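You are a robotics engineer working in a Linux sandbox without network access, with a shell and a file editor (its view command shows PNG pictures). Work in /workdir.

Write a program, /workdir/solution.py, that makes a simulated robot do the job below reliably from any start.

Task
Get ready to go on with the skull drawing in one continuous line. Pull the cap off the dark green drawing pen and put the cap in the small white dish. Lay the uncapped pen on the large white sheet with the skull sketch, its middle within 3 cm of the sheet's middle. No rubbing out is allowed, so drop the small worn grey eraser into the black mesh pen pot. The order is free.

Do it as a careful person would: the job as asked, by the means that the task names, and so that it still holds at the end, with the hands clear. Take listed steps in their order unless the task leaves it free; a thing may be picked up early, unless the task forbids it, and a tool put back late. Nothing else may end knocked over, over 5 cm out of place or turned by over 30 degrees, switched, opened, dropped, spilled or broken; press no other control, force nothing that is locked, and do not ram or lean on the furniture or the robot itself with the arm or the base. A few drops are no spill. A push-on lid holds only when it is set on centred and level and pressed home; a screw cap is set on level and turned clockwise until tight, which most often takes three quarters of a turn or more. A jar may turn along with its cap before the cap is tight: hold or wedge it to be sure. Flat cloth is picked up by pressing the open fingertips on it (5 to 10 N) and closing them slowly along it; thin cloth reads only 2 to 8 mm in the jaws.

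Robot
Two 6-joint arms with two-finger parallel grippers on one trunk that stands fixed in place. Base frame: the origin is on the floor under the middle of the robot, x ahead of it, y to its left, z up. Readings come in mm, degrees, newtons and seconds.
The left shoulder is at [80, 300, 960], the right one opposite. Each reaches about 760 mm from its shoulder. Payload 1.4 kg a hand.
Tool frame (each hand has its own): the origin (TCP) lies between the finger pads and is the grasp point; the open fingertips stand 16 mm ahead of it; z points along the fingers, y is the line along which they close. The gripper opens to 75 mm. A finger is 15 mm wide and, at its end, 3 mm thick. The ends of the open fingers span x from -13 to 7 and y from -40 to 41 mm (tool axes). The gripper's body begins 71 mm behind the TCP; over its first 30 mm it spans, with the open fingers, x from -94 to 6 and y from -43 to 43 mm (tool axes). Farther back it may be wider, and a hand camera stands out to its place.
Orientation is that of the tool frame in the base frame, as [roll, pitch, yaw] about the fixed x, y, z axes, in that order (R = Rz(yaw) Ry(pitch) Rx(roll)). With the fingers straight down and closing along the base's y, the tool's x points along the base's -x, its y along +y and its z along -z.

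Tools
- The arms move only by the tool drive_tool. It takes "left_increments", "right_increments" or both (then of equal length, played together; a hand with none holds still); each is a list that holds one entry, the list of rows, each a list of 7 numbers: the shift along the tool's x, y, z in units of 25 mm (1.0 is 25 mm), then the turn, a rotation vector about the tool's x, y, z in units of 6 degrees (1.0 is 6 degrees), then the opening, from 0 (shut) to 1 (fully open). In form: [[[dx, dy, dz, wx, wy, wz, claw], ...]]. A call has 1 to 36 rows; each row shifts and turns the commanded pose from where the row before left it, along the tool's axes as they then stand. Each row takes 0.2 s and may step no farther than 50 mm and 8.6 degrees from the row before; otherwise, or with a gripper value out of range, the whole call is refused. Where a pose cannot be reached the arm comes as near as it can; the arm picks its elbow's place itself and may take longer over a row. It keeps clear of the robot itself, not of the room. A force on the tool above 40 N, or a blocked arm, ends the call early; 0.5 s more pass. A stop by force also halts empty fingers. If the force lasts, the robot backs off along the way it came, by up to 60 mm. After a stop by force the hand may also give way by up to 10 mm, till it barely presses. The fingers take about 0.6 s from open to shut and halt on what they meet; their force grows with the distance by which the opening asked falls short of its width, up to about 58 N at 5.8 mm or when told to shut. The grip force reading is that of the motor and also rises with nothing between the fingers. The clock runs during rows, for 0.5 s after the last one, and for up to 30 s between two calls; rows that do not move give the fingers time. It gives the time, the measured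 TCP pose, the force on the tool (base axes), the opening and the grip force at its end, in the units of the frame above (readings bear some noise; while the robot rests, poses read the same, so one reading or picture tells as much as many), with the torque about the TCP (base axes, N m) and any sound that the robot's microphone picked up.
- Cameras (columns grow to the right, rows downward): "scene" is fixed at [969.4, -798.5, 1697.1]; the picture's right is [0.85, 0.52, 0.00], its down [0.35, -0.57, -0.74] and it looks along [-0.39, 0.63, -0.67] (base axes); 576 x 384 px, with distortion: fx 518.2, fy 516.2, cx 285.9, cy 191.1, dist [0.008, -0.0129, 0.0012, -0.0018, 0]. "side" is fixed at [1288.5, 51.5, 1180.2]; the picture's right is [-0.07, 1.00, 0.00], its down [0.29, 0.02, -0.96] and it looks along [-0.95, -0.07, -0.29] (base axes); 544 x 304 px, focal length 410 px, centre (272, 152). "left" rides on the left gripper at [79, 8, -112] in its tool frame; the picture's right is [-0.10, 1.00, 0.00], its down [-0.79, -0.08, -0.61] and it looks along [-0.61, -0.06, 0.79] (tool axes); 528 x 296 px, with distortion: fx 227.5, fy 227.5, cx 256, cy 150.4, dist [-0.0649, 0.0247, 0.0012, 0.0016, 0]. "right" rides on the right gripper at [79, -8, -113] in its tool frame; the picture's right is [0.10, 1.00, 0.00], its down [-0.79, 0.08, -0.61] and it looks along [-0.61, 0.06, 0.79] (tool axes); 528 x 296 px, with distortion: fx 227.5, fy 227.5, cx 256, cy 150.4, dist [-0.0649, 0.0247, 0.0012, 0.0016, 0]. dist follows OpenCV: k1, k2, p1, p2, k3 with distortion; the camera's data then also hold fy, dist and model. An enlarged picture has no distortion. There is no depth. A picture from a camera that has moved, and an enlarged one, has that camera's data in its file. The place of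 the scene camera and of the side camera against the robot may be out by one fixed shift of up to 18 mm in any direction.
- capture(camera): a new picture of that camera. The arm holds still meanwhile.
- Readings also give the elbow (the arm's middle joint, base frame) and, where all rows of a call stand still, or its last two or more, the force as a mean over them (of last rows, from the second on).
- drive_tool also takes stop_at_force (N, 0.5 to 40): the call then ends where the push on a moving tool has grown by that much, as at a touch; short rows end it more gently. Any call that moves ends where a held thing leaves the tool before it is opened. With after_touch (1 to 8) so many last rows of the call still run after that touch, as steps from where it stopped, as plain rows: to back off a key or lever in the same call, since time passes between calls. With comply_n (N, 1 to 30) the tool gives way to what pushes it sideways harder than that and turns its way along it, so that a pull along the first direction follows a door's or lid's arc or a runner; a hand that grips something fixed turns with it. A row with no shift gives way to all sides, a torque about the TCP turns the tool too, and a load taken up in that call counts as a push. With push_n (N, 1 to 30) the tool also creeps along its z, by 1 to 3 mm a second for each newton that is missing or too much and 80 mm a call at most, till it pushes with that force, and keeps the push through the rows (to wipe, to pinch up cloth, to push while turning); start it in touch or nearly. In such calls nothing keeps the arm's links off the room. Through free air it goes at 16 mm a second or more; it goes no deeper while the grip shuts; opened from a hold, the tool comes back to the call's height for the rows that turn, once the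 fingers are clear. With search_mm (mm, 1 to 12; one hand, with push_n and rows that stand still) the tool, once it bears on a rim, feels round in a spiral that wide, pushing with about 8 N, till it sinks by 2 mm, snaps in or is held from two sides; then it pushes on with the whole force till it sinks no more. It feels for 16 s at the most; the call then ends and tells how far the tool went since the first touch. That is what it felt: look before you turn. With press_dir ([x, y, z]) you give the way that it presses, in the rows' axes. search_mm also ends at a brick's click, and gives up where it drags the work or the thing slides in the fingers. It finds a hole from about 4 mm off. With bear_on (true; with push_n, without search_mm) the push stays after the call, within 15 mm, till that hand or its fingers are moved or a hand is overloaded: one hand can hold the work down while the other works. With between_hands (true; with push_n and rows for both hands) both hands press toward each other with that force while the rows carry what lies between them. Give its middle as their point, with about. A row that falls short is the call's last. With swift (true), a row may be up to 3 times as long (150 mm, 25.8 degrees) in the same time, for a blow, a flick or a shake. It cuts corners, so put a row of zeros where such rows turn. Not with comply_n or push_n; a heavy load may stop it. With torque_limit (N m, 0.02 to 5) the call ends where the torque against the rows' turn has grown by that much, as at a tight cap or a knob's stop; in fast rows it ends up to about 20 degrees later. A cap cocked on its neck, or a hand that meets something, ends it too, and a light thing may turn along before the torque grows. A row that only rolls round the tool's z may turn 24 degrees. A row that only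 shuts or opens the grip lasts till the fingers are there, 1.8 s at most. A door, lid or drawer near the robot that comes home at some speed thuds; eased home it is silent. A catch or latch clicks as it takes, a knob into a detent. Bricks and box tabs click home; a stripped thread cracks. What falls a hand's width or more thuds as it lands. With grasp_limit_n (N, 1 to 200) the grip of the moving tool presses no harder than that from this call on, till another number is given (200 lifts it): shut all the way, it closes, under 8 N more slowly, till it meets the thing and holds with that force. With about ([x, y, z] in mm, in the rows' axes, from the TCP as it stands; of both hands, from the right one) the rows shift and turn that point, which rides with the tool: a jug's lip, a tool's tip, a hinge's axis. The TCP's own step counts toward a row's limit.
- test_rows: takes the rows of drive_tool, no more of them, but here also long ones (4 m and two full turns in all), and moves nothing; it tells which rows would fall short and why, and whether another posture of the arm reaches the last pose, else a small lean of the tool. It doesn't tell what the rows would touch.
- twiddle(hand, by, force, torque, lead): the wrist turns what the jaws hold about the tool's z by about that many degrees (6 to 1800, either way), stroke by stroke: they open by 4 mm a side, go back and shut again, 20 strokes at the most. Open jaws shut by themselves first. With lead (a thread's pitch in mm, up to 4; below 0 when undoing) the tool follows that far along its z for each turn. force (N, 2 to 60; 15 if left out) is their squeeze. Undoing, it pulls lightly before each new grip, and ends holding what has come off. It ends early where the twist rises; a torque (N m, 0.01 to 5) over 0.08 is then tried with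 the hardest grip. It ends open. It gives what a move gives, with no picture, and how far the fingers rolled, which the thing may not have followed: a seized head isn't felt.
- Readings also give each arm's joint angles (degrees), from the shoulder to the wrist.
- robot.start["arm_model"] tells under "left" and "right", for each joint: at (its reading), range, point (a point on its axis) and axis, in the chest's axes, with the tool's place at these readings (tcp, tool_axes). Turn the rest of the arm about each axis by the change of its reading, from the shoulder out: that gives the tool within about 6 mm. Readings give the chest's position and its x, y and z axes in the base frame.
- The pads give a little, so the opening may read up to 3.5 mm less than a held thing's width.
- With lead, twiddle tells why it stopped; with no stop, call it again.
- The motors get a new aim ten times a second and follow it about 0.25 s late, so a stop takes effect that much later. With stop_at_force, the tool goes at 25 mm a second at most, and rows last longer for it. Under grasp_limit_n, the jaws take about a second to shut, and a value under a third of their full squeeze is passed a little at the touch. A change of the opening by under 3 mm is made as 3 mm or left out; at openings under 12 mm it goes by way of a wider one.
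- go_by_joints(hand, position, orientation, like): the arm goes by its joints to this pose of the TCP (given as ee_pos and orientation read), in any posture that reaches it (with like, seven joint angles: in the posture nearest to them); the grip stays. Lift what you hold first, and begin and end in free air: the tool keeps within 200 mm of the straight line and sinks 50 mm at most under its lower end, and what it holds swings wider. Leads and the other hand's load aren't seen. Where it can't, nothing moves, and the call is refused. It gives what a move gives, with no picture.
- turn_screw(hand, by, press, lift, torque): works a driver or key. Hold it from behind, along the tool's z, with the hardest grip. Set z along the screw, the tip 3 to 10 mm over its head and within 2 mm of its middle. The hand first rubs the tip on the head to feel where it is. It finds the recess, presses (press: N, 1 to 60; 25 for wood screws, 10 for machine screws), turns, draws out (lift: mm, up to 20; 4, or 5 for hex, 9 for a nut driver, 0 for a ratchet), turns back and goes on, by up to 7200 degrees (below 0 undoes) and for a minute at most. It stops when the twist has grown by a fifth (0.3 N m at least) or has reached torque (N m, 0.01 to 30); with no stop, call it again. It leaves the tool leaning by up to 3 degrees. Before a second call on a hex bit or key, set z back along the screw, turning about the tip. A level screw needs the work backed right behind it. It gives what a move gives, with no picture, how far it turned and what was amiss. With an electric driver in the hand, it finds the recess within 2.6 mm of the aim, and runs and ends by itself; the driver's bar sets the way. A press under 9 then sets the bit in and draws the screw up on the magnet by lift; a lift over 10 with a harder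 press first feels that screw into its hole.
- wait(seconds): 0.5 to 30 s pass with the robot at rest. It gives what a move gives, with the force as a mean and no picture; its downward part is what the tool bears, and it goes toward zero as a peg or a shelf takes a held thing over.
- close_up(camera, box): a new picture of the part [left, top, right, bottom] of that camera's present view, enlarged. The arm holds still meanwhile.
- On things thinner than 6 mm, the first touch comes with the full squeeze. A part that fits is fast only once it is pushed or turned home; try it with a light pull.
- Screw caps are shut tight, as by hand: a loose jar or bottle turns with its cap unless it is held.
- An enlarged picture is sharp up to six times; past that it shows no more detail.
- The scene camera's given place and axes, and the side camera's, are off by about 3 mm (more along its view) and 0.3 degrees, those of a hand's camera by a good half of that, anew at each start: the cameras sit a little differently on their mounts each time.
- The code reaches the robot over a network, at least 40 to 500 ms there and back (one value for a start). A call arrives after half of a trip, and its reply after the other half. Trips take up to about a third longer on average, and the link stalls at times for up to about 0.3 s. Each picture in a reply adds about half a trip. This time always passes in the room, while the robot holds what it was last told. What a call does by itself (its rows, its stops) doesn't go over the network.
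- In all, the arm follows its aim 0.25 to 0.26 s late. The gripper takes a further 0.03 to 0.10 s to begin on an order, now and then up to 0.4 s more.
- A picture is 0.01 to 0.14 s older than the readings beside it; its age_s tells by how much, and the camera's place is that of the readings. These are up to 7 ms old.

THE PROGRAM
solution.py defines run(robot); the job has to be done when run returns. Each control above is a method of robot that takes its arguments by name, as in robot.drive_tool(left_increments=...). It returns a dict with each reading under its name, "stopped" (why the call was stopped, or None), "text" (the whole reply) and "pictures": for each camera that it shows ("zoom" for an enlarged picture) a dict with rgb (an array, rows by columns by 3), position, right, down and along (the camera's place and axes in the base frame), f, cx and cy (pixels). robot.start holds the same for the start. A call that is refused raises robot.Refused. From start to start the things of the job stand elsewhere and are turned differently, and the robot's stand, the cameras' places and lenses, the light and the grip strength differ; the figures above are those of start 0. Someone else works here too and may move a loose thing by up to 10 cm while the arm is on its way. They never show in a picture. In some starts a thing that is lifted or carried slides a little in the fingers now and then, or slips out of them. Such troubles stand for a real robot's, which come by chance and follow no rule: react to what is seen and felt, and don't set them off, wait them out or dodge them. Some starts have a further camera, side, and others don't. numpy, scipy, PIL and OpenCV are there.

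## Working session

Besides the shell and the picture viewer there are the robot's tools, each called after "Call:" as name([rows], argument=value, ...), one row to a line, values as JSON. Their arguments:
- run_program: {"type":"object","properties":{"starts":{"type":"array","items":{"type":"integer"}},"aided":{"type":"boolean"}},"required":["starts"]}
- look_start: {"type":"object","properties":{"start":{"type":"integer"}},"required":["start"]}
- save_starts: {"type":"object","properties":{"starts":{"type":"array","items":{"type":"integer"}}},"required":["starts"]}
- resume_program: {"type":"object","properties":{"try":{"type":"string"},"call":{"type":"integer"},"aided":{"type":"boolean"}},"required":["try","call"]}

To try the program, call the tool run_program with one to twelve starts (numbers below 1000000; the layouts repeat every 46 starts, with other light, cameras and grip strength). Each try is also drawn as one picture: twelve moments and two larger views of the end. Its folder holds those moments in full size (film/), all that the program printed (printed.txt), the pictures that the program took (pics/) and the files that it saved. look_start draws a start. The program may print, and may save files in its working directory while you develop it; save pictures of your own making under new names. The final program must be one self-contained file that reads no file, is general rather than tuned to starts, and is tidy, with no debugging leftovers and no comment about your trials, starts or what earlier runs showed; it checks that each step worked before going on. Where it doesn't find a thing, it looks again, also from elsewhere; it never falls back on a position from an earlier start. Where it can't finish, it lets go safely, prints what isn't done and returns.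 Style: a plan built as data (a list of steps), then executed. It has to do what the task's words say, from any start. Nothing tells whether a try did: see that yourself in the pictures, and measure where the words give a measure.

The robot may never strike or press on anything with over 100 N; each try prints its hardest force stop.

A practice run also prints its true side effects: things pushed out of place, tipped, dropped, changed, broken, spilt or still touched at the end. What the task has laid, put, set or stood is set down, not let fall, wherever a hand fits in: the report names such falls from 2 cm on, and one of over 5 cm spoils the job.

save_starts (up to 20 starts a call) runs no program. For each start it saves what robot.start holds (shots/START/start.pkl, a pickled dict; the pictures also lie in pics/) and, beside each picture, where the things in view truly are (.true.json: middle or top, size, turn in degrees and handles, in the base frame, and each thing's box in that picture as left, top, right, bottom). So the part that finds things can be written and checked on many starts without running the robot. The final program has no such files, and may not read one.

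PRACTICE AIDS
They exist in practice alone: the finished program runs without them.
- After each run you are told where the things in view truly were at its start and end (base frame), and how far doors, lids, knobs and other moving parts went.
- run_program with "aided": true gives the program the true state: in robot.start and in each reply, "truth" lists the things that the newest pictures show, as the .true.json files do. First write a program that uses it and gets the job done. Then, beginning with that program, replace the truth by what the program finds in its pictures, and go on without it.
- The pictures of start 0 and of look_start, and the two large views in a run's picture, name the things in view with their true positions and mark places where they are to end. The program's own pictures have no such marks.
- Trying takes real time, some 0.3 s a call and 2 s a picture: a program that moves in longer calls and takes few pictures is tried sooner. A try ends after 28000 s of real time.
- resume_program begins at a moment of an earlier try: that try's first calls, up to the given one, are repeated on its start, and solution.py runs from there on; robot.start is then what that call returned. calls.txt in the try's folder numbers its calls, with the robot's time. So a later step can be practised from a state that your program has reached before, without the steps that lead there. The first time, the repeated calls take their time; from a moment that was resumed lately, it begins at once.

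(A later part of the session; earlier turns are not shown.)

```bash
cd /workdir; cat src/b_vision.py
```

```text
# ---------------------------------------------------------------------------- pictures

class View:
    """One picture, freed of distortion, with its camera and its colours set against the wood's."""

    def __init__(self, picture):
        self.position = np.array(picture["position"], float)
        axes = np.array([picture["right"], picture["down"], picture["along"]], float).T
        self.axes = Rotation.from_matrix(axes).as_matrix()
        self.focal = np.array([picture["f"], picture.get("fy") or picture["f"]])
        self.centre = np.array([picture["cx"], picture["cy"]]) - 0.5
        rgb = np.asarray(picture["rgb"], np.float32)
        self.size = rgb.shape[1::-1]
        self.clear = np.ones(rgb.shape[:2], np.float32)
        if picture.get("dist") is not None:
            lens = np.diag([*self.focal, 1.0])
            lens[:2, 2] = self.centre
            maps = cv2.initUndistortRectifyMap(lens, np.array(picture["dist"], float), None, lens,
                                               self.size, cv2.CV_32FC1)
            rgb = np.clip(cv2.remap(rgb, *maps, cv2.INTER_CUBIC, borderMode=cv2.BORDER_REPLICATE), 0, 255)
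            self.clear = cv2.remap(self.clear, *maps, cv2.INTER_NEAREST)
        self.tone = np.log(rgb @ np.float32([0.5, 1, 1]) + 10)
        red, green, blue = np.moveaxis(np.log(cv2.GaussianBlur(rgb, (0, 0), 0.7) + 4), -1, 0)
        warmth, redness = red - blue, red - green
        wood = (warmth > 0.5) & (redness > 0.17)
        if wood.mean() > 0.02:
            wood &= warmth > np.percentile(warmth[wood], 70) - 0.15
            norm = [np.median(channel[wood]) for channel in (warmth, redness, green)]
        else:
            norm = [np.median(warmth) + 0.74, np.median(redness) + 0.32, np.median(green) - 0.9]
        plain = (norm[0] - warmth) / 0.7
        light = green - norm[2]
        greenness = norm[1] - redness - 0.3 * plain
        self.maps = {name: np.float32(value) for name, value in {
            "wood": (plain < 0.42) & (plain > -0.6) & (light > -1.1),
            "pale": ramp(plain, 0.35, 0.65) * ramp(light, -0.5, -0.1),
            "bright": ramp(plain, 0.4, 0.7) * ramp(light, 0.0, 0.35),
            "dark": ramp(plain, 0.3, 0.65) * ramp(light, 0.45, 0.1),
            "green": ramp(plain, 0.35, 0.7) * np.maximum(ramp(light, 0.45, 0.05), ramp(greenness, 0.06, 0.12)),
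            "greenness": greenness * ramp(plain, 0.3, 0.6) * ramp(light, 0.7, 0.4),
        }.items()}

    def moved(self, position, axes):
        view = copy.copy(self)
        view.position, view.axes = position, axes
        return view

    def pixels(self, points):
        local = (points - self.position) @ self.axes
        depth = local[..., 2]
        return self.centre + self.focal * local[..., :2] / np.maximum(depth, 1.0)[..., None], depth

    def rays(self, pixels):
        flat = (pixels - self.centre) / self.focal
        return np.concatenate([flat, np.ones_like(flat[..., :1])], -1)

    def hit(self, rays, height=DESK):
        rays = rays @ self.axes.T
        return self.position + rays * (height - self.position[2]) / np.minimum(rays[..., 2:], -1e-3)

    def footprint(self, points):
        """How many mm of the desk one pixel covers at these points, the long way."""
        away = points - self.position
        return (away @ self.axes[:, 2]) / self.focal[0] * length(away) / np.maximum(-away[..., 2], 1.0)

    def hide(self, parts, margin):
        """Mark what lies behind these convex point sets as not seen."""
        for part in parts:
            pixels, depth = self.pixels(part)
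            if np.sum(depth > 20) > 2:
                hull = cv2.convexHull(np.int32(np.clip(pixels[depth > 20], -5000, 5000)))
                width = 2 * margin * self.focal[0] / np.median(depth[depth > 20])
                cv2.fillConvexPoly(self.clear, hull, 0)
                cv2.polylines(self.clear, [hull], True, 0, max(1, round(width)))

    def from_above(self, images, low, high, step, height=DESK, coarsest=9.0):
        """The images laid out on a level plane (rows along y), and where they are seen."""
        x, y = np.meshgrid(np.arange(low[0], high[0], step), np.arange(low[1], high[1], step))
        points = np.dstack([x, y, np.full_like(x, height)])
        pixels, depth = self.pixels(points)
        pixels = np.float32(pixels)
        seen = cv2.remap(self.clear, pixels, None, cv2.INTER_NEAREST)
        seen *= (depth > 20) & (self.footprint(points) < coarsest)
        return [cv2.remap(image, pixels, None, cv2.INTER_LINEAR) for image in images], seen

    def grain(self, low, high):
        """The wood's grain seen from above at 1 mm a pixel, and where there is any."""
        bare = cv2.erode(self.maps["wood"], np.ones((5, 5)))
        (tone, bare), seen = self.from_above([self.tone, bare], low, high, 1.0, coarsest=5.0)
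        mask = np.float32(bare > 0.9) * seen

        def smooth(image, sigma):
            return cv2.GaussianBlur(image * mask, (0, 0), sigma) / (cv2.GaussianBlur(mask, (0, 0), sigma) + 1e-3)

        tone = tone - smooth(tone, 5.0)
        detail = smooth(tone, 1.2)
        return np.clip(detail / np.sqrt(smooth(detail * detail, 10.0) + 2e-5), -2, 2) * mask, mask


# ---------------------------------------------------------------------------- finding things

@dataclass
class Sighting:
    spot: np.ndarray      # x, y, yaw
    score: float          # colour inside the outline less colour round it; 1 at best
    seen: float           # share of the outline that is in sight
    view: View

    @property
    def match(self):
        return self.score / max(self.seen, 0.01)


def fit_outline(view, name, spot):
    """Move the thing's outline from spot to where it suits the picture best."""
    shape = SHAPES[name]
    points, splits = shape.points, np.cumsum([len(part) for part in shape.parts])[:-1]
    pixels, depth = view.pixels(placed(points, spot))
    low, high = pixels.min(0), pixels.max(0)
    if depth.min() < 25 or np.any(high < 0) or np.any(low > view.size):
        return Sighting(spot, 0.0, 0.0, view)
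    per_mm = view.focal[0] / depth.mean()
    border = (2 * shape.margin + 12) * per_mm
    zoom = min(230 / (np.max(high - low) + 2 * border), 1.6 / per_mm)
    low = low - border
    size = np.int32((high + border - low) * zoom) + 1
    crop = np.c_[zoom * np.eye(2), -zoom * low]
    clear = cv2.warpAffine(view.clear, crop, size).ravel()
    vote = clear * (cv2.warpAffine(view.maps[shape.colour], crop, size).ravel() - 0.5)
    band = max(2, round(2 * shape.margin * per_mm * zoom))

    def rate(at):
        corners = np.int32((view.pixels(placed(points, at))[0] - low) * zoom * 16)
        hulls = [cv2.convexHull(part) for part in np.split(corners, splits)]
        label = np.zeros(size[::-1], np.uint8)
        cv2.polylines(label, hulls, True, 1, band, cv2.LINE_8, 4)
        for hull in hulls:
            cv2.fillConvexPoly(label, hull, 2, cv2.LINE_8, 4)
        around, inside = label.ravel() == 1, label.ravel() == 2
        if not (around.any() and inside.any()):
            return Sighting(at, -1.0, 0.0, view)
        return Sighting(at, vote[inside].mean() - vote[around].mean(),
                        (clear[inside].mean() + clear[around].mean()) / 2, view)

    best = rate(np.array(spot, float))
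    if best.seen < 0.15:
        return best
    radius = length(points[:, :2]).max()
    for step in shape.margin * np.array([1.2, 0.6, 0.3, 0.15, 0.07]):
        ahead = direction(best.spot[2])
        moves = [ahead, np.cross(UP, ahead)]
        if shape.lying or name == "sheet":
            moves.append(np.degrees(UP / radius))
        for _ in range(5):
            before = best
            for move, sign in itertools.product(moves, (1, -1)):
                best = max(best, rate(best.spot + sign * step * move), key=lambda s: s.score)
            if best is before:
                break
    return best


def round_seeds(view, colour, radius, height, count=3):
    """Places where a disc of this colour stands out from what is round it."""
    step = min(4.0, radius / 6)
    (image,), seen = view.from_above([view.maps[colour]], *REGION, step, DESK + height)
    ticks = np.arange(-1.7 * radius // step, 1.7 * radius // step + 2) * step
    apart = np.hypot(*np.meshgrid(ticks, ticks)) / radius
    disc, band = apart < 0.9, (apart > 1.2) & (apart < 1.7)
    score = cv2.filter2D((image - 0.5) * seen, -1, np.float32(disc / disc.sum() - band / band.sum()))
    seeds = []
    for _ in range(count):
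        _, value, _, at = cv2.minMaxLoc(score)
        if value > 0.25:
            seeds.append(np.r_[REGION[0] + step * np.array(at), 0.0])
        cv2.circle(score, at, round(1.5 * radius / step), 0, -1)
    return seeds


def rod_seeds(view, name):
    """Ways to lay the pen or its cap over each green streak."""
    sigma = np.clip(view.focal[0] / (view.position[2] - DESK), 0.6, 2.0)
    greenness = cv2.GaussianBlur(view.maps["greenness"] * view.clear, (0, 0), sigma)
    (image,), seen = view.from_above([greenness], *REGION, 1.5, DESK + 6)
    mask = cv2.morphologyEx(np.uint8(image * seen > 0.055), cv2.MORPH_CLOSE, np.ones((5, 5)))
    count, labels, stats, _ = cv2.connectedComponentsWithStats(mask)
    ends = SHAPES[name].points[:, 0].min(), SHAPES[name].points[:, 0].max()
    seeds = []
    for label in sorted(range(1, count), key=lambda k: -stats[k, cv2.CC_STAT_AREA])[:5]:
        points = REGION[0] + 1.5 * np.argwhere(labels == label)[:, ::-1]
        if len(points) < 50:
            continue
        middle = points.mean(0)
        axes = np.linalg.svd(points - middle, full_matrices=False)[2]
        along, across = axes @ (points - middle).T
        if across.std() > 8 or not 0.3 < np.ptp(along) / (ends[1] - ends[0]) < 2.2:
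            continue
        for sign in (1,) if name == "cap" else (1, -1):
            yaw = np.degrees(np.arctan2(*(sign * axes[0])[::-1]))
            shifts = [(sign * along).min() - ends[0], (sign * along).max() - ends[1]]
            for shift in shifts if np.ptp(shifts) > 25 else [np.mean(shifts)]:
                seeds.append(np.r_[middle + shift * sign * axes[0], yaw])
    return seeds


def sheet_seeds(view):
    """Ways to lay the sheet into the corners of the largest white patch."""
    (image,), seen = view.from_above([view.maps["bright"]], *REGION, 4.0)
    mask = cv2.morphologyEx(np.uint8(image * seen > 0.5), cv2.MORPH_OPEN, np.ones((7, 7)))
    outlines = cv2.findContours(mask, cv2.RETR_EXTERNAL, cv2.CHAIN_APPROX_SIMPLE)[0]
    if not outlines:
        return []
    outline = cv2.approxPolyDP(max(outlines, key=cv2.contourArea), 3, True)
    corners = np.c_[REGION[0] + 4.0 * outline[:, 0], np.zeros(len(outline))]
    seeds = []
    for start, end in zip(corners, np.roll(corners, -1, 0)):
        if length(end - start) < 150:
            continue
        along = (end - start) / length(end - start)
        inward = np.cross(UP, along) * np.sign(np.cross(along, corners.mean(0) - start)[2])
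        yaw = np.degrees(np.arctan2(along[1], along[0]))
        for (side, depth), extra in ((SHEET_SIZE, 0), (SHEET_SIZE[::-1], 90)):
            for middle in (start + along * side / 2, end - along * side / 2):
                seed = middle + inward * depth / 2 + (yaw + extra) * UP
                if all(length(seed[:2] - other[:2]) > 25 for other in seeds):
                    seeds.append(seed)
    return seeds


def seeds_for(view, name):
    if name in RODS:
        return rod_seeds(view, name)
    if name == "sheet":
        return sheet_seeds(view)
    return round_seeds(view, *{"eraser": ("bright", 12, 7), "dish": ("bright", 43, 24), "pot": ("dark", 39, 4)}[name])


def mean_over(view, colour, points):
    """Mean of a colour map at those of the points that are in sight."""
    pixels = np.float32(view.pixels(points)[0])[None]
    clear = cv2.remap(view.clear, pixels, None, cv2.INTER_NEAREST)
    return np.sum(cv2.remap(view.maps[colour], pixels, None, cv2.INTER_LINEAR) * clear) / max(clear.sum(), 1)


def convincing(name, sighting):
    view, spot, shape = sighting.view, sighting.spot, SHAPES[name]
    if sighting.seen < 0.45 or sighting.match < {"pot": 0.45, "sheet": 0.75, "dish": 0.6}.get(name, 0.5):
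        return False
    if shape.lying:
        (first, _), (last, _), _ = shape.wall
        axis = np.linspace([max(first, -30), 0, shape.middle], [last, 0, shape.middle], 12)
        return mean_over(view, "greenness", placed(np.vstack([axis + [0, y, 0] for y in (-3, 0, 3)]), spot)) > 0.05
    if name == "eraser":
        return (mean_over(view, "bright", placed(ring(5) + 8 * UP, spot)) > 0.6
                and mean_over(view, "wood", placed(ring(30), spot)) > 0.45)
    return True


def find_in(view, name, last=None):
    """The best sighting of a thing in one picture, or None."""
    sightings = [] if last is None else [fit_outline(view, name, last)]
    if not (sightings and sightings[0].match > 0.75 and convincing(name, sightings[0])):
        sightings += [fit_outline(view, name, seed) for seed in seeds_for(view, name)]
    return max((s for s in sightings if convincing(name, s)), key=lambda s: s.score, default=None)


def kind_of_rod(view, name, spot):
    """Which of the pen, the capped pen and the cap explains the green thing at spot best."""
    scores = {name: fit_outline(view, name, spot).score}
    for rival in set(RODS) - {name}:
        near = [seed for seed in rod_seeds(view, rival) if length(seed[:2] - spot[:2]) < 75]
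        scores[rival] = max((fit_outline(view, rival, seed).score for seed in near), default=0.0)
    return max(scores, key=scores.get)


def eraser_outline(sighting):
    """The edge of the eraser's top face about its middle, or None where the view is too poor."""
    view, middle = sighting.view, sighting.spot[:2]
    if sighting.seen < 0.9 or view.footprint(np.r_[middle, DESK]) > 1.7:
        return None
    (image,), _ = view.from_above([view.maps["bright"]], middle - 20, middle + 20, 0.5, DESK + 8.5)
    outlines = cv2.findContours(np.uint8(image > 0.6), cv2.RETR_EXTERNAL, cv2.CHAIN_APPROX_NONE)[0]
    return max(outlines, key=cv2.contourArea)[:, 0] * 0.5 - 20 if outlines else None
```

```bash
cd /workdir; cat dev/reg.py; echo -------; cat dev/kin.py; echo -------; cat dev/lib0.py; echo -------; cat dev/geo.py; echo ------; cat dev/mont.py; echo -----; cat dev/t5.py
```

```text
import numpy as np, cv2
from geo import *
from scipy.optimize import least_squares
def woodmask(rgb):
    f=np.log(cv2.GaussianBlur(rgb.astype(np.float32),(0,0),1.0)+4)
    w=f[...,0]-f[...,2]
    med=np.median(w[w>0.55]) if (w>0.55).any() else 1
    return (w>0.5*med)&(rgb.max(2)>40)
def grain(c,B,res=1.,z=750,s1=1.2,s2=5,maxstep=5):
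    X,Y=np.meshgrid(np.arange(B[0],B[1],res),np.arange(B[2],B[3],res))
    P=np.dstack([X,Y,np.full_like(X,z,float)])
    uv=project(c,P).astype(np.float32)-0.5
    d=P-c['position']; depth=d@c['along']; 
    step=depth/c['f']*np.linalg.norm(d,axis=2)/abs(d[...,2])
    g=np.log(c['rgb'].astype(np.float32)[...,1:].sum(2)+c['rgb'][...,0]*.5+10)
    m=cv2.erode(woodmask(c['rgb']).astype(np.uint8),np.ones((5,5)))
    G=cv2.remap(g,uv[...,0],uv[...,1],cv2.INTER_LINEAR)
    M=(cv2.remap(m,uv[...,0],uv[...,1],cv2.INTER_NEAREST)*(depth>20)*(step<maxstep)).astype(np.float32)
    bl=lambda a,s: cv2.GaussianBlur(a*M,(0,0),s/res)/(cv2.GaussianBlur(M,(0,0),s/res)+1e-3)
    D=bl(G,s1)-bl(G,s2)
    D=D/np.sqrt(bl(D*D,10)+2e-5)
    return (np.clip(D,-2,2)*M).astype(np.float32),M
def moved(c,x,pivot):
    R=Rot.from_rotvec(np.radians(x[3:])).as_matrix(); o=dict(c)
    o['position']=pivot+R@(c['position']-pivot)+x[:3]
    for k in('right','down','along'): o[k]=R@c[k]
    return o
def matches(c,ref,RB,half,search,z=750):
    D,M=grain(c,RB,z=z); out=[]
    for y in range(half+search,D.shape[0]-half-search,half):
        for x in range(half+search,D.shape[1]-half-search,half):
            if M[y-half:y+half,x-half:x+half].mean()<.8: continue
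            s=cv2.matchTemplate(ref[y-half-search:y+half+search,x-half-search:x+half+search],D[y-half:y+half,x-half:x+half],cv2.TM_CCORR)/(4*half*half)
            _,v,_,(i,j)=cv2.minMaxLoc(s)
            if 0<i<2*search and 0<j<2*search:
                di=.5*(s[j,i-1]-s[j,i+1])/(s[j,i-1]-2*v+s[j,i+1]); dj=.5*(s[j-1,i]-s[j+1,i])/(s[j-1,i]-2*v+s[j+1,i])
                out.append([x+RB[0],y+RB[2],x+i+di-search+RB[0],y+j+dj-search+RB[2],v])
    return np.array(out).reshape(-1,5)
def register(c,pivot,ref,RB,x0=None,z=750,verbose=False):
    x=np.zeros(6) if x0 is None else x0.copy(); rng=np.random.default_rng(0)
    for half,search,tol in((20,45,4),(20,15,3),(14,6,2)):
        cc=moved(c,x,pivot); m=matches(cc,ref,RB,half,search,z)
        if len(m)<6: return None,0,0
        r=rays(c,project(cc,np.c_[m[:,:2],np.full(len(m),z)]))
        def res(x):
            R=Rot.from_rotvec(np.radians(x[3:])).as_matrix(); p=pivot+R@(c['position']-pivot)+x[:3]; d=r@R.T
            return p[:2]+d[:,:2]*((z-p[2])/d[:,2:])-m[:,2:4]
        W=1/np.array([15,15,15,5,5,5.])
        r0=res(x); J=np.stack([(res(x+1e-3*e)-r0)/1e-3 for e in np.eye(6)],-1)
        best=(0,None)
        for t in range(600):
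            k=rng.choice(len(m),3,replace=False); A=J[k].reshape(-1,6)
            dx=np.linalg.solve(A.T@A+np.diag(W*W)*2,-A.T@r0[k].ravel()-2*W*W*x)
            inl=np.linalg.norm(r0+J@dx,axis=1)<tol
            sc=m[inl,4].sum()-0.1*np.sum(((x+dx)*W)**2)
            if sc>best[0]: best=(sc,inl,x+dx)
        if best[1] is None: return None,0,0
        inl=best[1]
        x=least_squares(lambda x: np.r_[res(x)[inl].ravel(),x*W],best[2],loss='soft_l1').x
        if verbose: print('   ',len(m),inl.sum(),x.round(1),np.median(m[inl,4]).round(2))
    return x,inl.sum(),len(m)
-------
import numpy as np
from scipy.spatial.transform import Rotation as Rot
USED=[0,1,3,4,5,6]
class Kin:
    def __init__(s,m,chest):
        s.at=np.array(m['at'])[USED]; s.pt=np.array(m['point'])[USED]+chest; a=np.array(m['axis'])[USED]; s.ax=a/np.linalg.norm(a,axis=1)[:,None]
        s.p0=np.array(m['tcp'])+chest; s.R0=Rot.from_matrix(np.array(m['tool_axes']).T).as_matrix()
    def fk(s,q):
        R=np.eye(3); t=np.zeros(3)
        for a,p,d in zip(s.ax,s.pt,q-s.at):
            r=Rot.from_rotvec(a*np.radians(d)).as_matrix(); t=t+R@(p-r@p); R=R@r
        return R@s.p0+t,R@s.R0
-------
import numpy as np, pickle, time, cv2
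from scipy.spatial.transform import Rotation as Rot
UP=np.array([0,0,1.])
def rot(axis,deg): return Rot.from_rotvec(np.radians(deg)*np.asarray(axis,float)).as_matrix()
def tool_axes(heading,lean=0,roll=0):
    return rot([0,0,1],heading)@rot([1,0,0],roll)@rot([0,1,0],180-lean)
def proj(c,P):
    d=np.array(P,float)-c['position']
    return c['cx']+c['f']*d@c['right']/(d@c['along']), c['cy']+c['f']*d@c['down']/(d@c['along'])
class Arm:
    def __init__(s,bot,name):
        s.bot=bot; s.name=name; s.p=s.pos().copy(); s.R=s.axes(); s.claw=1.
    def pos(s): return np.array(s.bot.last[s.name+'_ee_pos'])
    def axes(s): return Rot.from_euler('xyz',s.bot.last[s.name+'_orientation'],degrees=True).as_matrix()
    def rows(s,p,R,claw=None,step=30,turn=7,n=1):
        if claw is not None: s.claw=claw
        w=Rot.from_matrix(s.R.T@R).as_rotvec()
        n=int(max(n,np.ceil(np.linalg.norm(p-s.p)/step),np.ceil(np.degrees(np.linalg.norm(w))/turn)))
        out=[];d=(p-s.p)/n; Rk=s.R
        for i in range(n):
            out.append([*map(float,Rk.T@d/25),*map(float,np.degrees(w)/n/6),s.claw]); Rk=Rk@Rot.from_rotvec(w/n).as_matrix()
        s.p=np.array(p,float); s.R=R
        return out
    def go(s,p,R=None,claw=None,step=30,n=1,**kw):
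        rows=s.rows(np.array(p,float),s.R if R is None else R,claw,step,n=n)
        for i in range(0,len(rows),36):
            r=s.bot.last=s.bot.robot.drive_tool(**{s.name+'_increments':[rows[i:i+36]]},**kw)
        s.show(); return r
    def show(s):
        r=s.bot.last;h=s.name
        print(h[0],r['t'],'cmd',s.p.round(1),'err',(s.pos()-s.p).round(1),np.degrees(Rot.from_matrix(s.axes()@s.R.T).as_rotvec()).round(1),'F',r[h+'_ft_force'],'w',r[h+'_gripper_width'],r[h+'_gripper_force'],'q',r[h+'_joint angles'],r['stopped'] or '')
class Bot:
    def __init__(s,robot):
        s.robot=robot; s.last=robot.start; s.L=Arm(s,'left'); s.Rt=Arm(s,'right'); s.log=[]
    def cap(s,cam,tag,box=None):
        r=s.robot.capture(camera=cam) if box is None else s.robot.close_up(camera=cam,box=[float(b) for b in box])
        s.log.append(dict(tag=tag,cam=cam,pic=list(r['pictures'].values())[0],read={k:v for k,v in s.last.items() if k not in('pictures',)},truth=r.get('truth')))
        return r
    def save(s): pickle.dump(s.log,open('log.pkl','wb'))
-------
import numpy as np, cv2, pickle
from scipy.spatial.transform import Rotation as Rot
def cam_R(c): return np.array([c['right'],c['down'],c['along']],float)
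def project(c,P):
    q=(np.asarray(P,float)-c['position'])@cam_R(c).T
    z=np.maximum(q[...,2],1e-3); x=q[...,0]/z; y=q[...,1]/z
    if c.get('dist') is not None:
        k1,k2,p1,p2,k3=c['dist']; r=np.minimum(x*x+y*y,3); g=1+k1*r+k2*r*r+k3*r**3
        x,y=x*g+2*p1*x*y+p2*(r+2*x*x), y*g+p1*(r+2*y*y)+2*p2*x*y
    return np.stack([c['cx']+c['f']*x,c['cy']+c.get('fy',c['f'])*y],-1)
def rays(c,uv):
    uv=np.asarray(uv,float); K=np.array([[c['f'],0,c['cx']],[0,c.get('fy',c['f']),c['cy']],[0,0,1]])
    d=c.get('dist'); n=cv2.undistortPoints(uv.reshape(-1,1,2),K,None if d is None else np.array(d,float)).reshape(-1,2)
    return (np.c_[n,np.ones(len(n))]@cam_R(c)).reshape(uv.shape[:-1]+(3,))
def onplane(c,uv,z):
    r=rays(c,uv); return c['position']+r*((z-c['position'][2])/r[...,2])[...,None]
def ortho(c,x0,x1,y0,y1,res=1.,z=750):
    X,Y=np.meshgrid(np.arange(x0,x1,res),np.arange(y0,y1,res))
    uv=project(c,np.dstack([X,Y,np.full_like(X,z)])).astype(np.float32)-0.5
    return cv2.remap(c['rgb'],uv[...,0],uv[...,1],cv2.INTER_CUBIC)
def truth0(i):
    import json,glob
    d={}
    for f in glob.glob(f'/workdir/shots/{i}/pics/*.true.json'):
        for t in json.load(open(f))['things']: d.setdefault(t['name'],t)
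    return d
------
import pickle,sys,numpy as np,cv2
from PIL import Image
def mont(ims,cols=3,scale=1,out='/tmp/a.png',labels=None):
    h=max(i.shape[0] for i in ims); w=max(i.shape[1] for i in ims)
    rows=(len(ims)+cols-1)//cols
    M=np.zeros((rows*h,cols*w,3),np.uint8)
    for k,i in enumerate(ims):
        i=np.ascontiguousarray(i).copy()
        if i.ndim==2: i=np.dstack([i]*3)
        if labels: cv2.putText(i,str(labels[k]),(4,14),0,.5,(255,255,0),1,cv2.LINE_AA)
        M[k//cols*h:k//cols*h+i.shape[0],k%cols*w:k%cols*w+i.shape[1]]=i
    if scale!=1: M=cv2.resize(M,None,fx=scale,fy=scale,interpolation=cv2.INTER_AREA if scale<1 else cv2.INTER_CUBIC)
    Image.fromarray(M).save(out)
-----
import sys,time,pickle,os; sys.path.insert(0,'dev')
from mont import mont; from geo import truth0
exec(open('src/a_geometry.py').read()+open('src/b_vision.py').read())
np.set_printoptions(suppress=True,linewidth=170,precision=1)
N={'capped pen':'drawing pen','eraser':'worn eraser','dish':'mixing dish','pot':'pen pot','sheet':'drawing sheet'}
for i in sorted(map(int,os.listdir('shots'))):
    S=pickle.load(open(f'shots/{i}/start.pkl','rb')); v=View(S['pictures']['scene']); T=truth0(i); t=time.time()
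    R={n:find_in(v,n) for n in N}; t=time.time()-t
    ok=[n for n in N if R[n] is not None]
    P=np.array([R[n].spot[:2] for n in ok]); Q=np.array([T[N[n]]['centre'][:2] for n in ok])
    good=length(P-Q)<45
    p,q=P[good]-P[good].mean(0),Q[good]-Q[good].mean(0); k=(p*q).sum()/(q*q).sum(); e=(P-P[good].mean(0))/k-(Q-Q[good].mean(0))
    print(i,'k%.3f'%k,' '.join('%s:%.2f/%.2f/%.1f'%(n[:3],R[n].match,R[n].seen,length(x)) for n,x in zip(ok,e)),'MISSING',set(N)-set(ok),'yaw',round(wrap(R['capped pen'].spot[2])),kind_of_rod(v,'capped pen',R['capped pen'].spot),round(t,1))
```

View /workdir/start0/pics/000_scene.png

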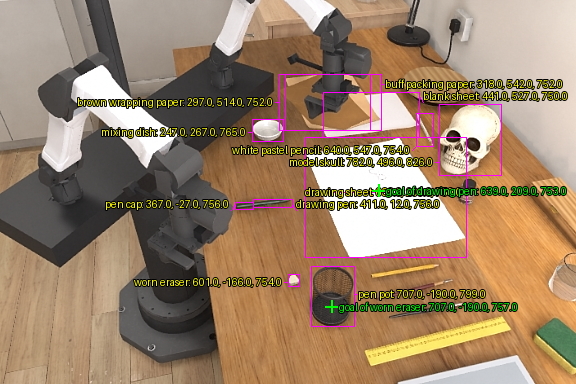

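```bash
cd /workdir; cat solution.py | tail -60; python3 - <<'E'
import pickle,numpy as np
S=pickle.load(open('shots/0/start.pkl','rb'))
print(S.keys())
print(S['arm_model'])
for k,v in S['pictures']['left'].items():
    if k!='rgb': print(k,v)
E
nproc; free -g; python3 -c "import cv2,scipy,numpy;print(cv2.__version__,scipy.__version__,numpy.__version__)"; ls runs/003_start1; cat runs/003_start1/calls.txt | head -20
```

```text
import numpy as np, pickle, time, cv2
from scipy.spatial.transform import Rotation as Rot
UP=np.array([0,0,1.])
def rot(axis,deg): return Rot.from_rotvec(np.radians(deg)*np.asarray(axis,float)).as_matrix()
def tool_axes(heading,lean=0,roll=0):
    return rot([0,0,1],heading)@rot([1,0,0],roll)@rot([0,1,0],180-lean)
def proj(c,P):
    d=np.array(P,float)-c['position']
    return c['cx']+c['f']*d@c['right']/(d@c['along']), c['cy']+c['f']*d@c['down']/(d@c['along'])
class Arm:
    def __init__(s,bot,name):
        s.bot=bot; s.name=name; s.p=s.pos().copy(); s.R=s.axes(); s.claw=1.
    def pos(s): return np.array(s.bot.last[s.name+'_ee_pos'])
    def axes(s): return Rot.from_euler('xyz',s.bot.last[s.name+'_orientation'],degrees=True).as_matrix()
    def rows(s,p,R,claw=None,step=30,turn=7,n=1):
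        if claw is not None: s.claw=claw
        w=Rot.from_matrix(s.R.T@R).as_rotvec()
        n=int(max(n,np.ceil(np.linalg.norm(p-s.p)/step),np.ceil(np.degrees(np.linalg.norm(w))/turn)))
        out=[];d=(p-s.p)/n; Rk=s.R
        for i in range(n):
            out.append([*map(float,Rk.T@d/25),*map(float,np.degrees(w)/n/6),s.claw]); Rk=Rk@Rot.from_rotvec(w/n).as_matrix()
        s.p=np.array(p,float); s.R=R
        return out
    def go(s,p,R=None,claw=None,step=30,n=1,**kw):
        rows=s.rows(np.array(p,float),s.R if R is None else R,claw,step,n=n)
        for i in range(0,len(rows),36):
            r=s.bot.last=s.bot.robot.drive_tool(**{s.name+'_increments':[rows[i:i+36]]},**kw)
        s.show(); return r
    def show(s):
        r=s.bot.last;h=s.name
        print(h[0],r['t'],'cmd',s.p.round(1),'err',(s.pos()-s.p).round(1),np.degrees(Rot.from_matrix(s.axes()@s.R.T).as_rotvec()).round(1),'F',r[h+'_ft_force'],'w',r[h+'_gripper_width'],r[h+'_gripper_force'],'q',r[h+'_joint angles'],r['stopped'] or '')
class Bot:
    def __init__(s,robot):
        s.robot=robot; s.last=robot.start; s.L=Arm(s,'left'); s.Rt=Arm(s,'right'); s.log=[]
    def cap(s,cam,tag,box=None):
        r=s.robot.capture(camera=cam) if box is None else s.robot.close_up(camera=cam,box=[float(b) for b in box])
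        s.log.append(dict(tag=tag,cam=cam,pic=list(r['pictures'].values())[0],read={k:v for k,v in s.last.items() if k not in('pictures',)},truth=r.get('truth')))
        return r
    def save(s): pickle.dump(s.log,open('log.pkl','wb'))
def run(robot):
    b=Bot(robot); T={t['name']:t for t in robot.start['truth']}
    L,R=b.L,b.Rt
    for n,w in(('worn eraser',48),('pen pot',60),('mixing dish',48)):
        x,y=proj(robot.start['pictures']['scene'],T[n]['centre']); b.cap('scene',n,[x-w,y-w*2/3,x+w,y+w*2/3])
    e=np.array(T['worn eraser']['centre'])
    R.go([e[0],e[1],900],tool_axes(30,10)); R.go([e[0],e[1],810],tool_axes(30,-10)); b.cap('right','e'); b.cap('right','e',[176,30,336,120])
    R.go([e[0],e[1],900],tool_axes(30,10))
    # hand-to-hand clearance in free air
    u=np.array([-np.cos(np.radians(80)),-np.sin(np.radians(80)),0]); c=np.array([400,0,880.])
    R.go(c+70*u,tool_axes(80,42),claw=.17); L.go(c-70*u,tool_axes(-100,36),claw=.16)
    for d in (55,45,40,35,30):
        R.go(c+d*u); L.go(c-d*u); 
        if d in(45,30):
            x,y=proj(robot.start['pictures']['side'],c+[0,0,60]); b.cap('side','gap',[x-108,y-60,x+108,y+60])
    b.save()
dict_keys(['stopped', 'text', 't', 'left_ee_pos', 'left_orientation', 'left_ft_force', 'left_ft_torque', 'left_gripper_width', 'left_gripper_force', 'left_joint angles', 'left_elbow', 'right_ee_pos', 'right_orientation', 'right_ft_force', 'right_ft_torque', 'right_gripper_width', 'right_gripper_force', 'right_joint angles', 'right_elbow', 'chest position', 'chest axes', 'pictures', 'arm_model'])
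{'left': {'at': [0.21, 26.67, 0.0, 93.09, 60.14, 90.45, -0.22], 'range': [[-148.0, 173.0], [-88.0, 118.0], [0.0, 0.0], [2.0, 175.0], [-88.0, 88.0], [2.0, 178.0], [-118.0, 118.0]], 'point': [[60.0, 300.0, -40.9], [80.0, 299.9, 0.0], [80.0, 299.9, 0.0], [198.5, 299.5, 235.9], [441.0, 298.6, 166.4], [480.6, 298.5, 92.4], [441.1, 298.9, 57.1]], 'axis': [[0.0, 0.0, -1.0], [0.0036, 1.0, 0.0], [0.0, 0.0, 0.0], [0.0036, 1.0, 0.0], [0.0036, 1.0, 0.0], [1.0, -0.0036, 0.0016], [-0.0016, -0.0078, 1.0]], 'slides': [False, False, False, False, False, False, False], 'tcp': [397.4, 300.3, -74.0], 'tool_axes': [[-1.0, 0.0075, -0.0016], [0.0075, 0.9999, 0.0078], [0.0016, 0.0078, -1.0]]}, 'right': {'at': [-0.24, 26.71, 0.0, 93.27, 59.57, 90.37, -0.24], 'range': [[-148.0, 173.0], [-88.0, 118.0], [0.0, 0.0], [2.0, 175.0], [-88.0, 88.0], [2.0, 178.0], [-118.0, 118.0]], 'point': [[60.0, -300.0, -40.9], [80.0, -300.1, 0.0], [80.0, -300.1, 0.0], [198.7, -300.6, 235.8], [440.9, -301.6, 165.4], [480.9, -301.8, 91.7], [441.7, -301.8, 56.1]], 'axis': [[0.0, 0.0, 1.0], [0.0042, 1.0, 0.0], [0.0, 0.0, 0.0], [0.0042, 1.0, 0.0], [0.0042, 1.0, 0.0], [-1.0, 0.0042, -0.0079], [0.0079, -0.0065, -0.9999]], 'slides': [False, False, False, False, False, False, False], 'tcp': [398.8, -302.7, -75.3], 'tool_axes': [[-1.0, 0.0, -0.0079], [0.0001, 1.0, -0.0065], [0.0079, -0.0065, -0.9999]]}}
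position [318.5 307.  998.4]
right [0.1054 0.9944 0.0096]
down [ 0.7836 -0.089   0.6148]
along [ 0.6122 -0.0573 -0.7886]
f 227.5
cx 256.0
cy 150.4
fy 227.5
dist [-0.0649  0.0247  0.0012  0.0016  0.    ]
model radial
age_s 0.04
2
               total        used        free      shared  buff/cache   available
Mem:               3           0           3           0           0           3
Swap:              0           0           0
4.12.0 1.16.1 2.3.5
calls.txt
film
film.png
log.pkl
pics
printed.txt
solution.py
1 2.3 s drive_tool
2 4.7 s drive_tool
3 4.9 s capture
4 5.3 s close_up
5 5.7 s close_up
6 6.1 s close_up
7 6.5 s close_up
8 6.9 s close_up
9 9.6 s drive_tool
10 9.8 s capture
11 11.5 s drive_tool
12 11.8 s capture
13 13.6 s drive_tool
14 13.9 s capture
15 16.7 s drive_tool
16 16.9 s capture
17 19.6 s drive_tool
18 19.9 s capture
19 24.2 s drive_tool
20 24.5 s capture
```

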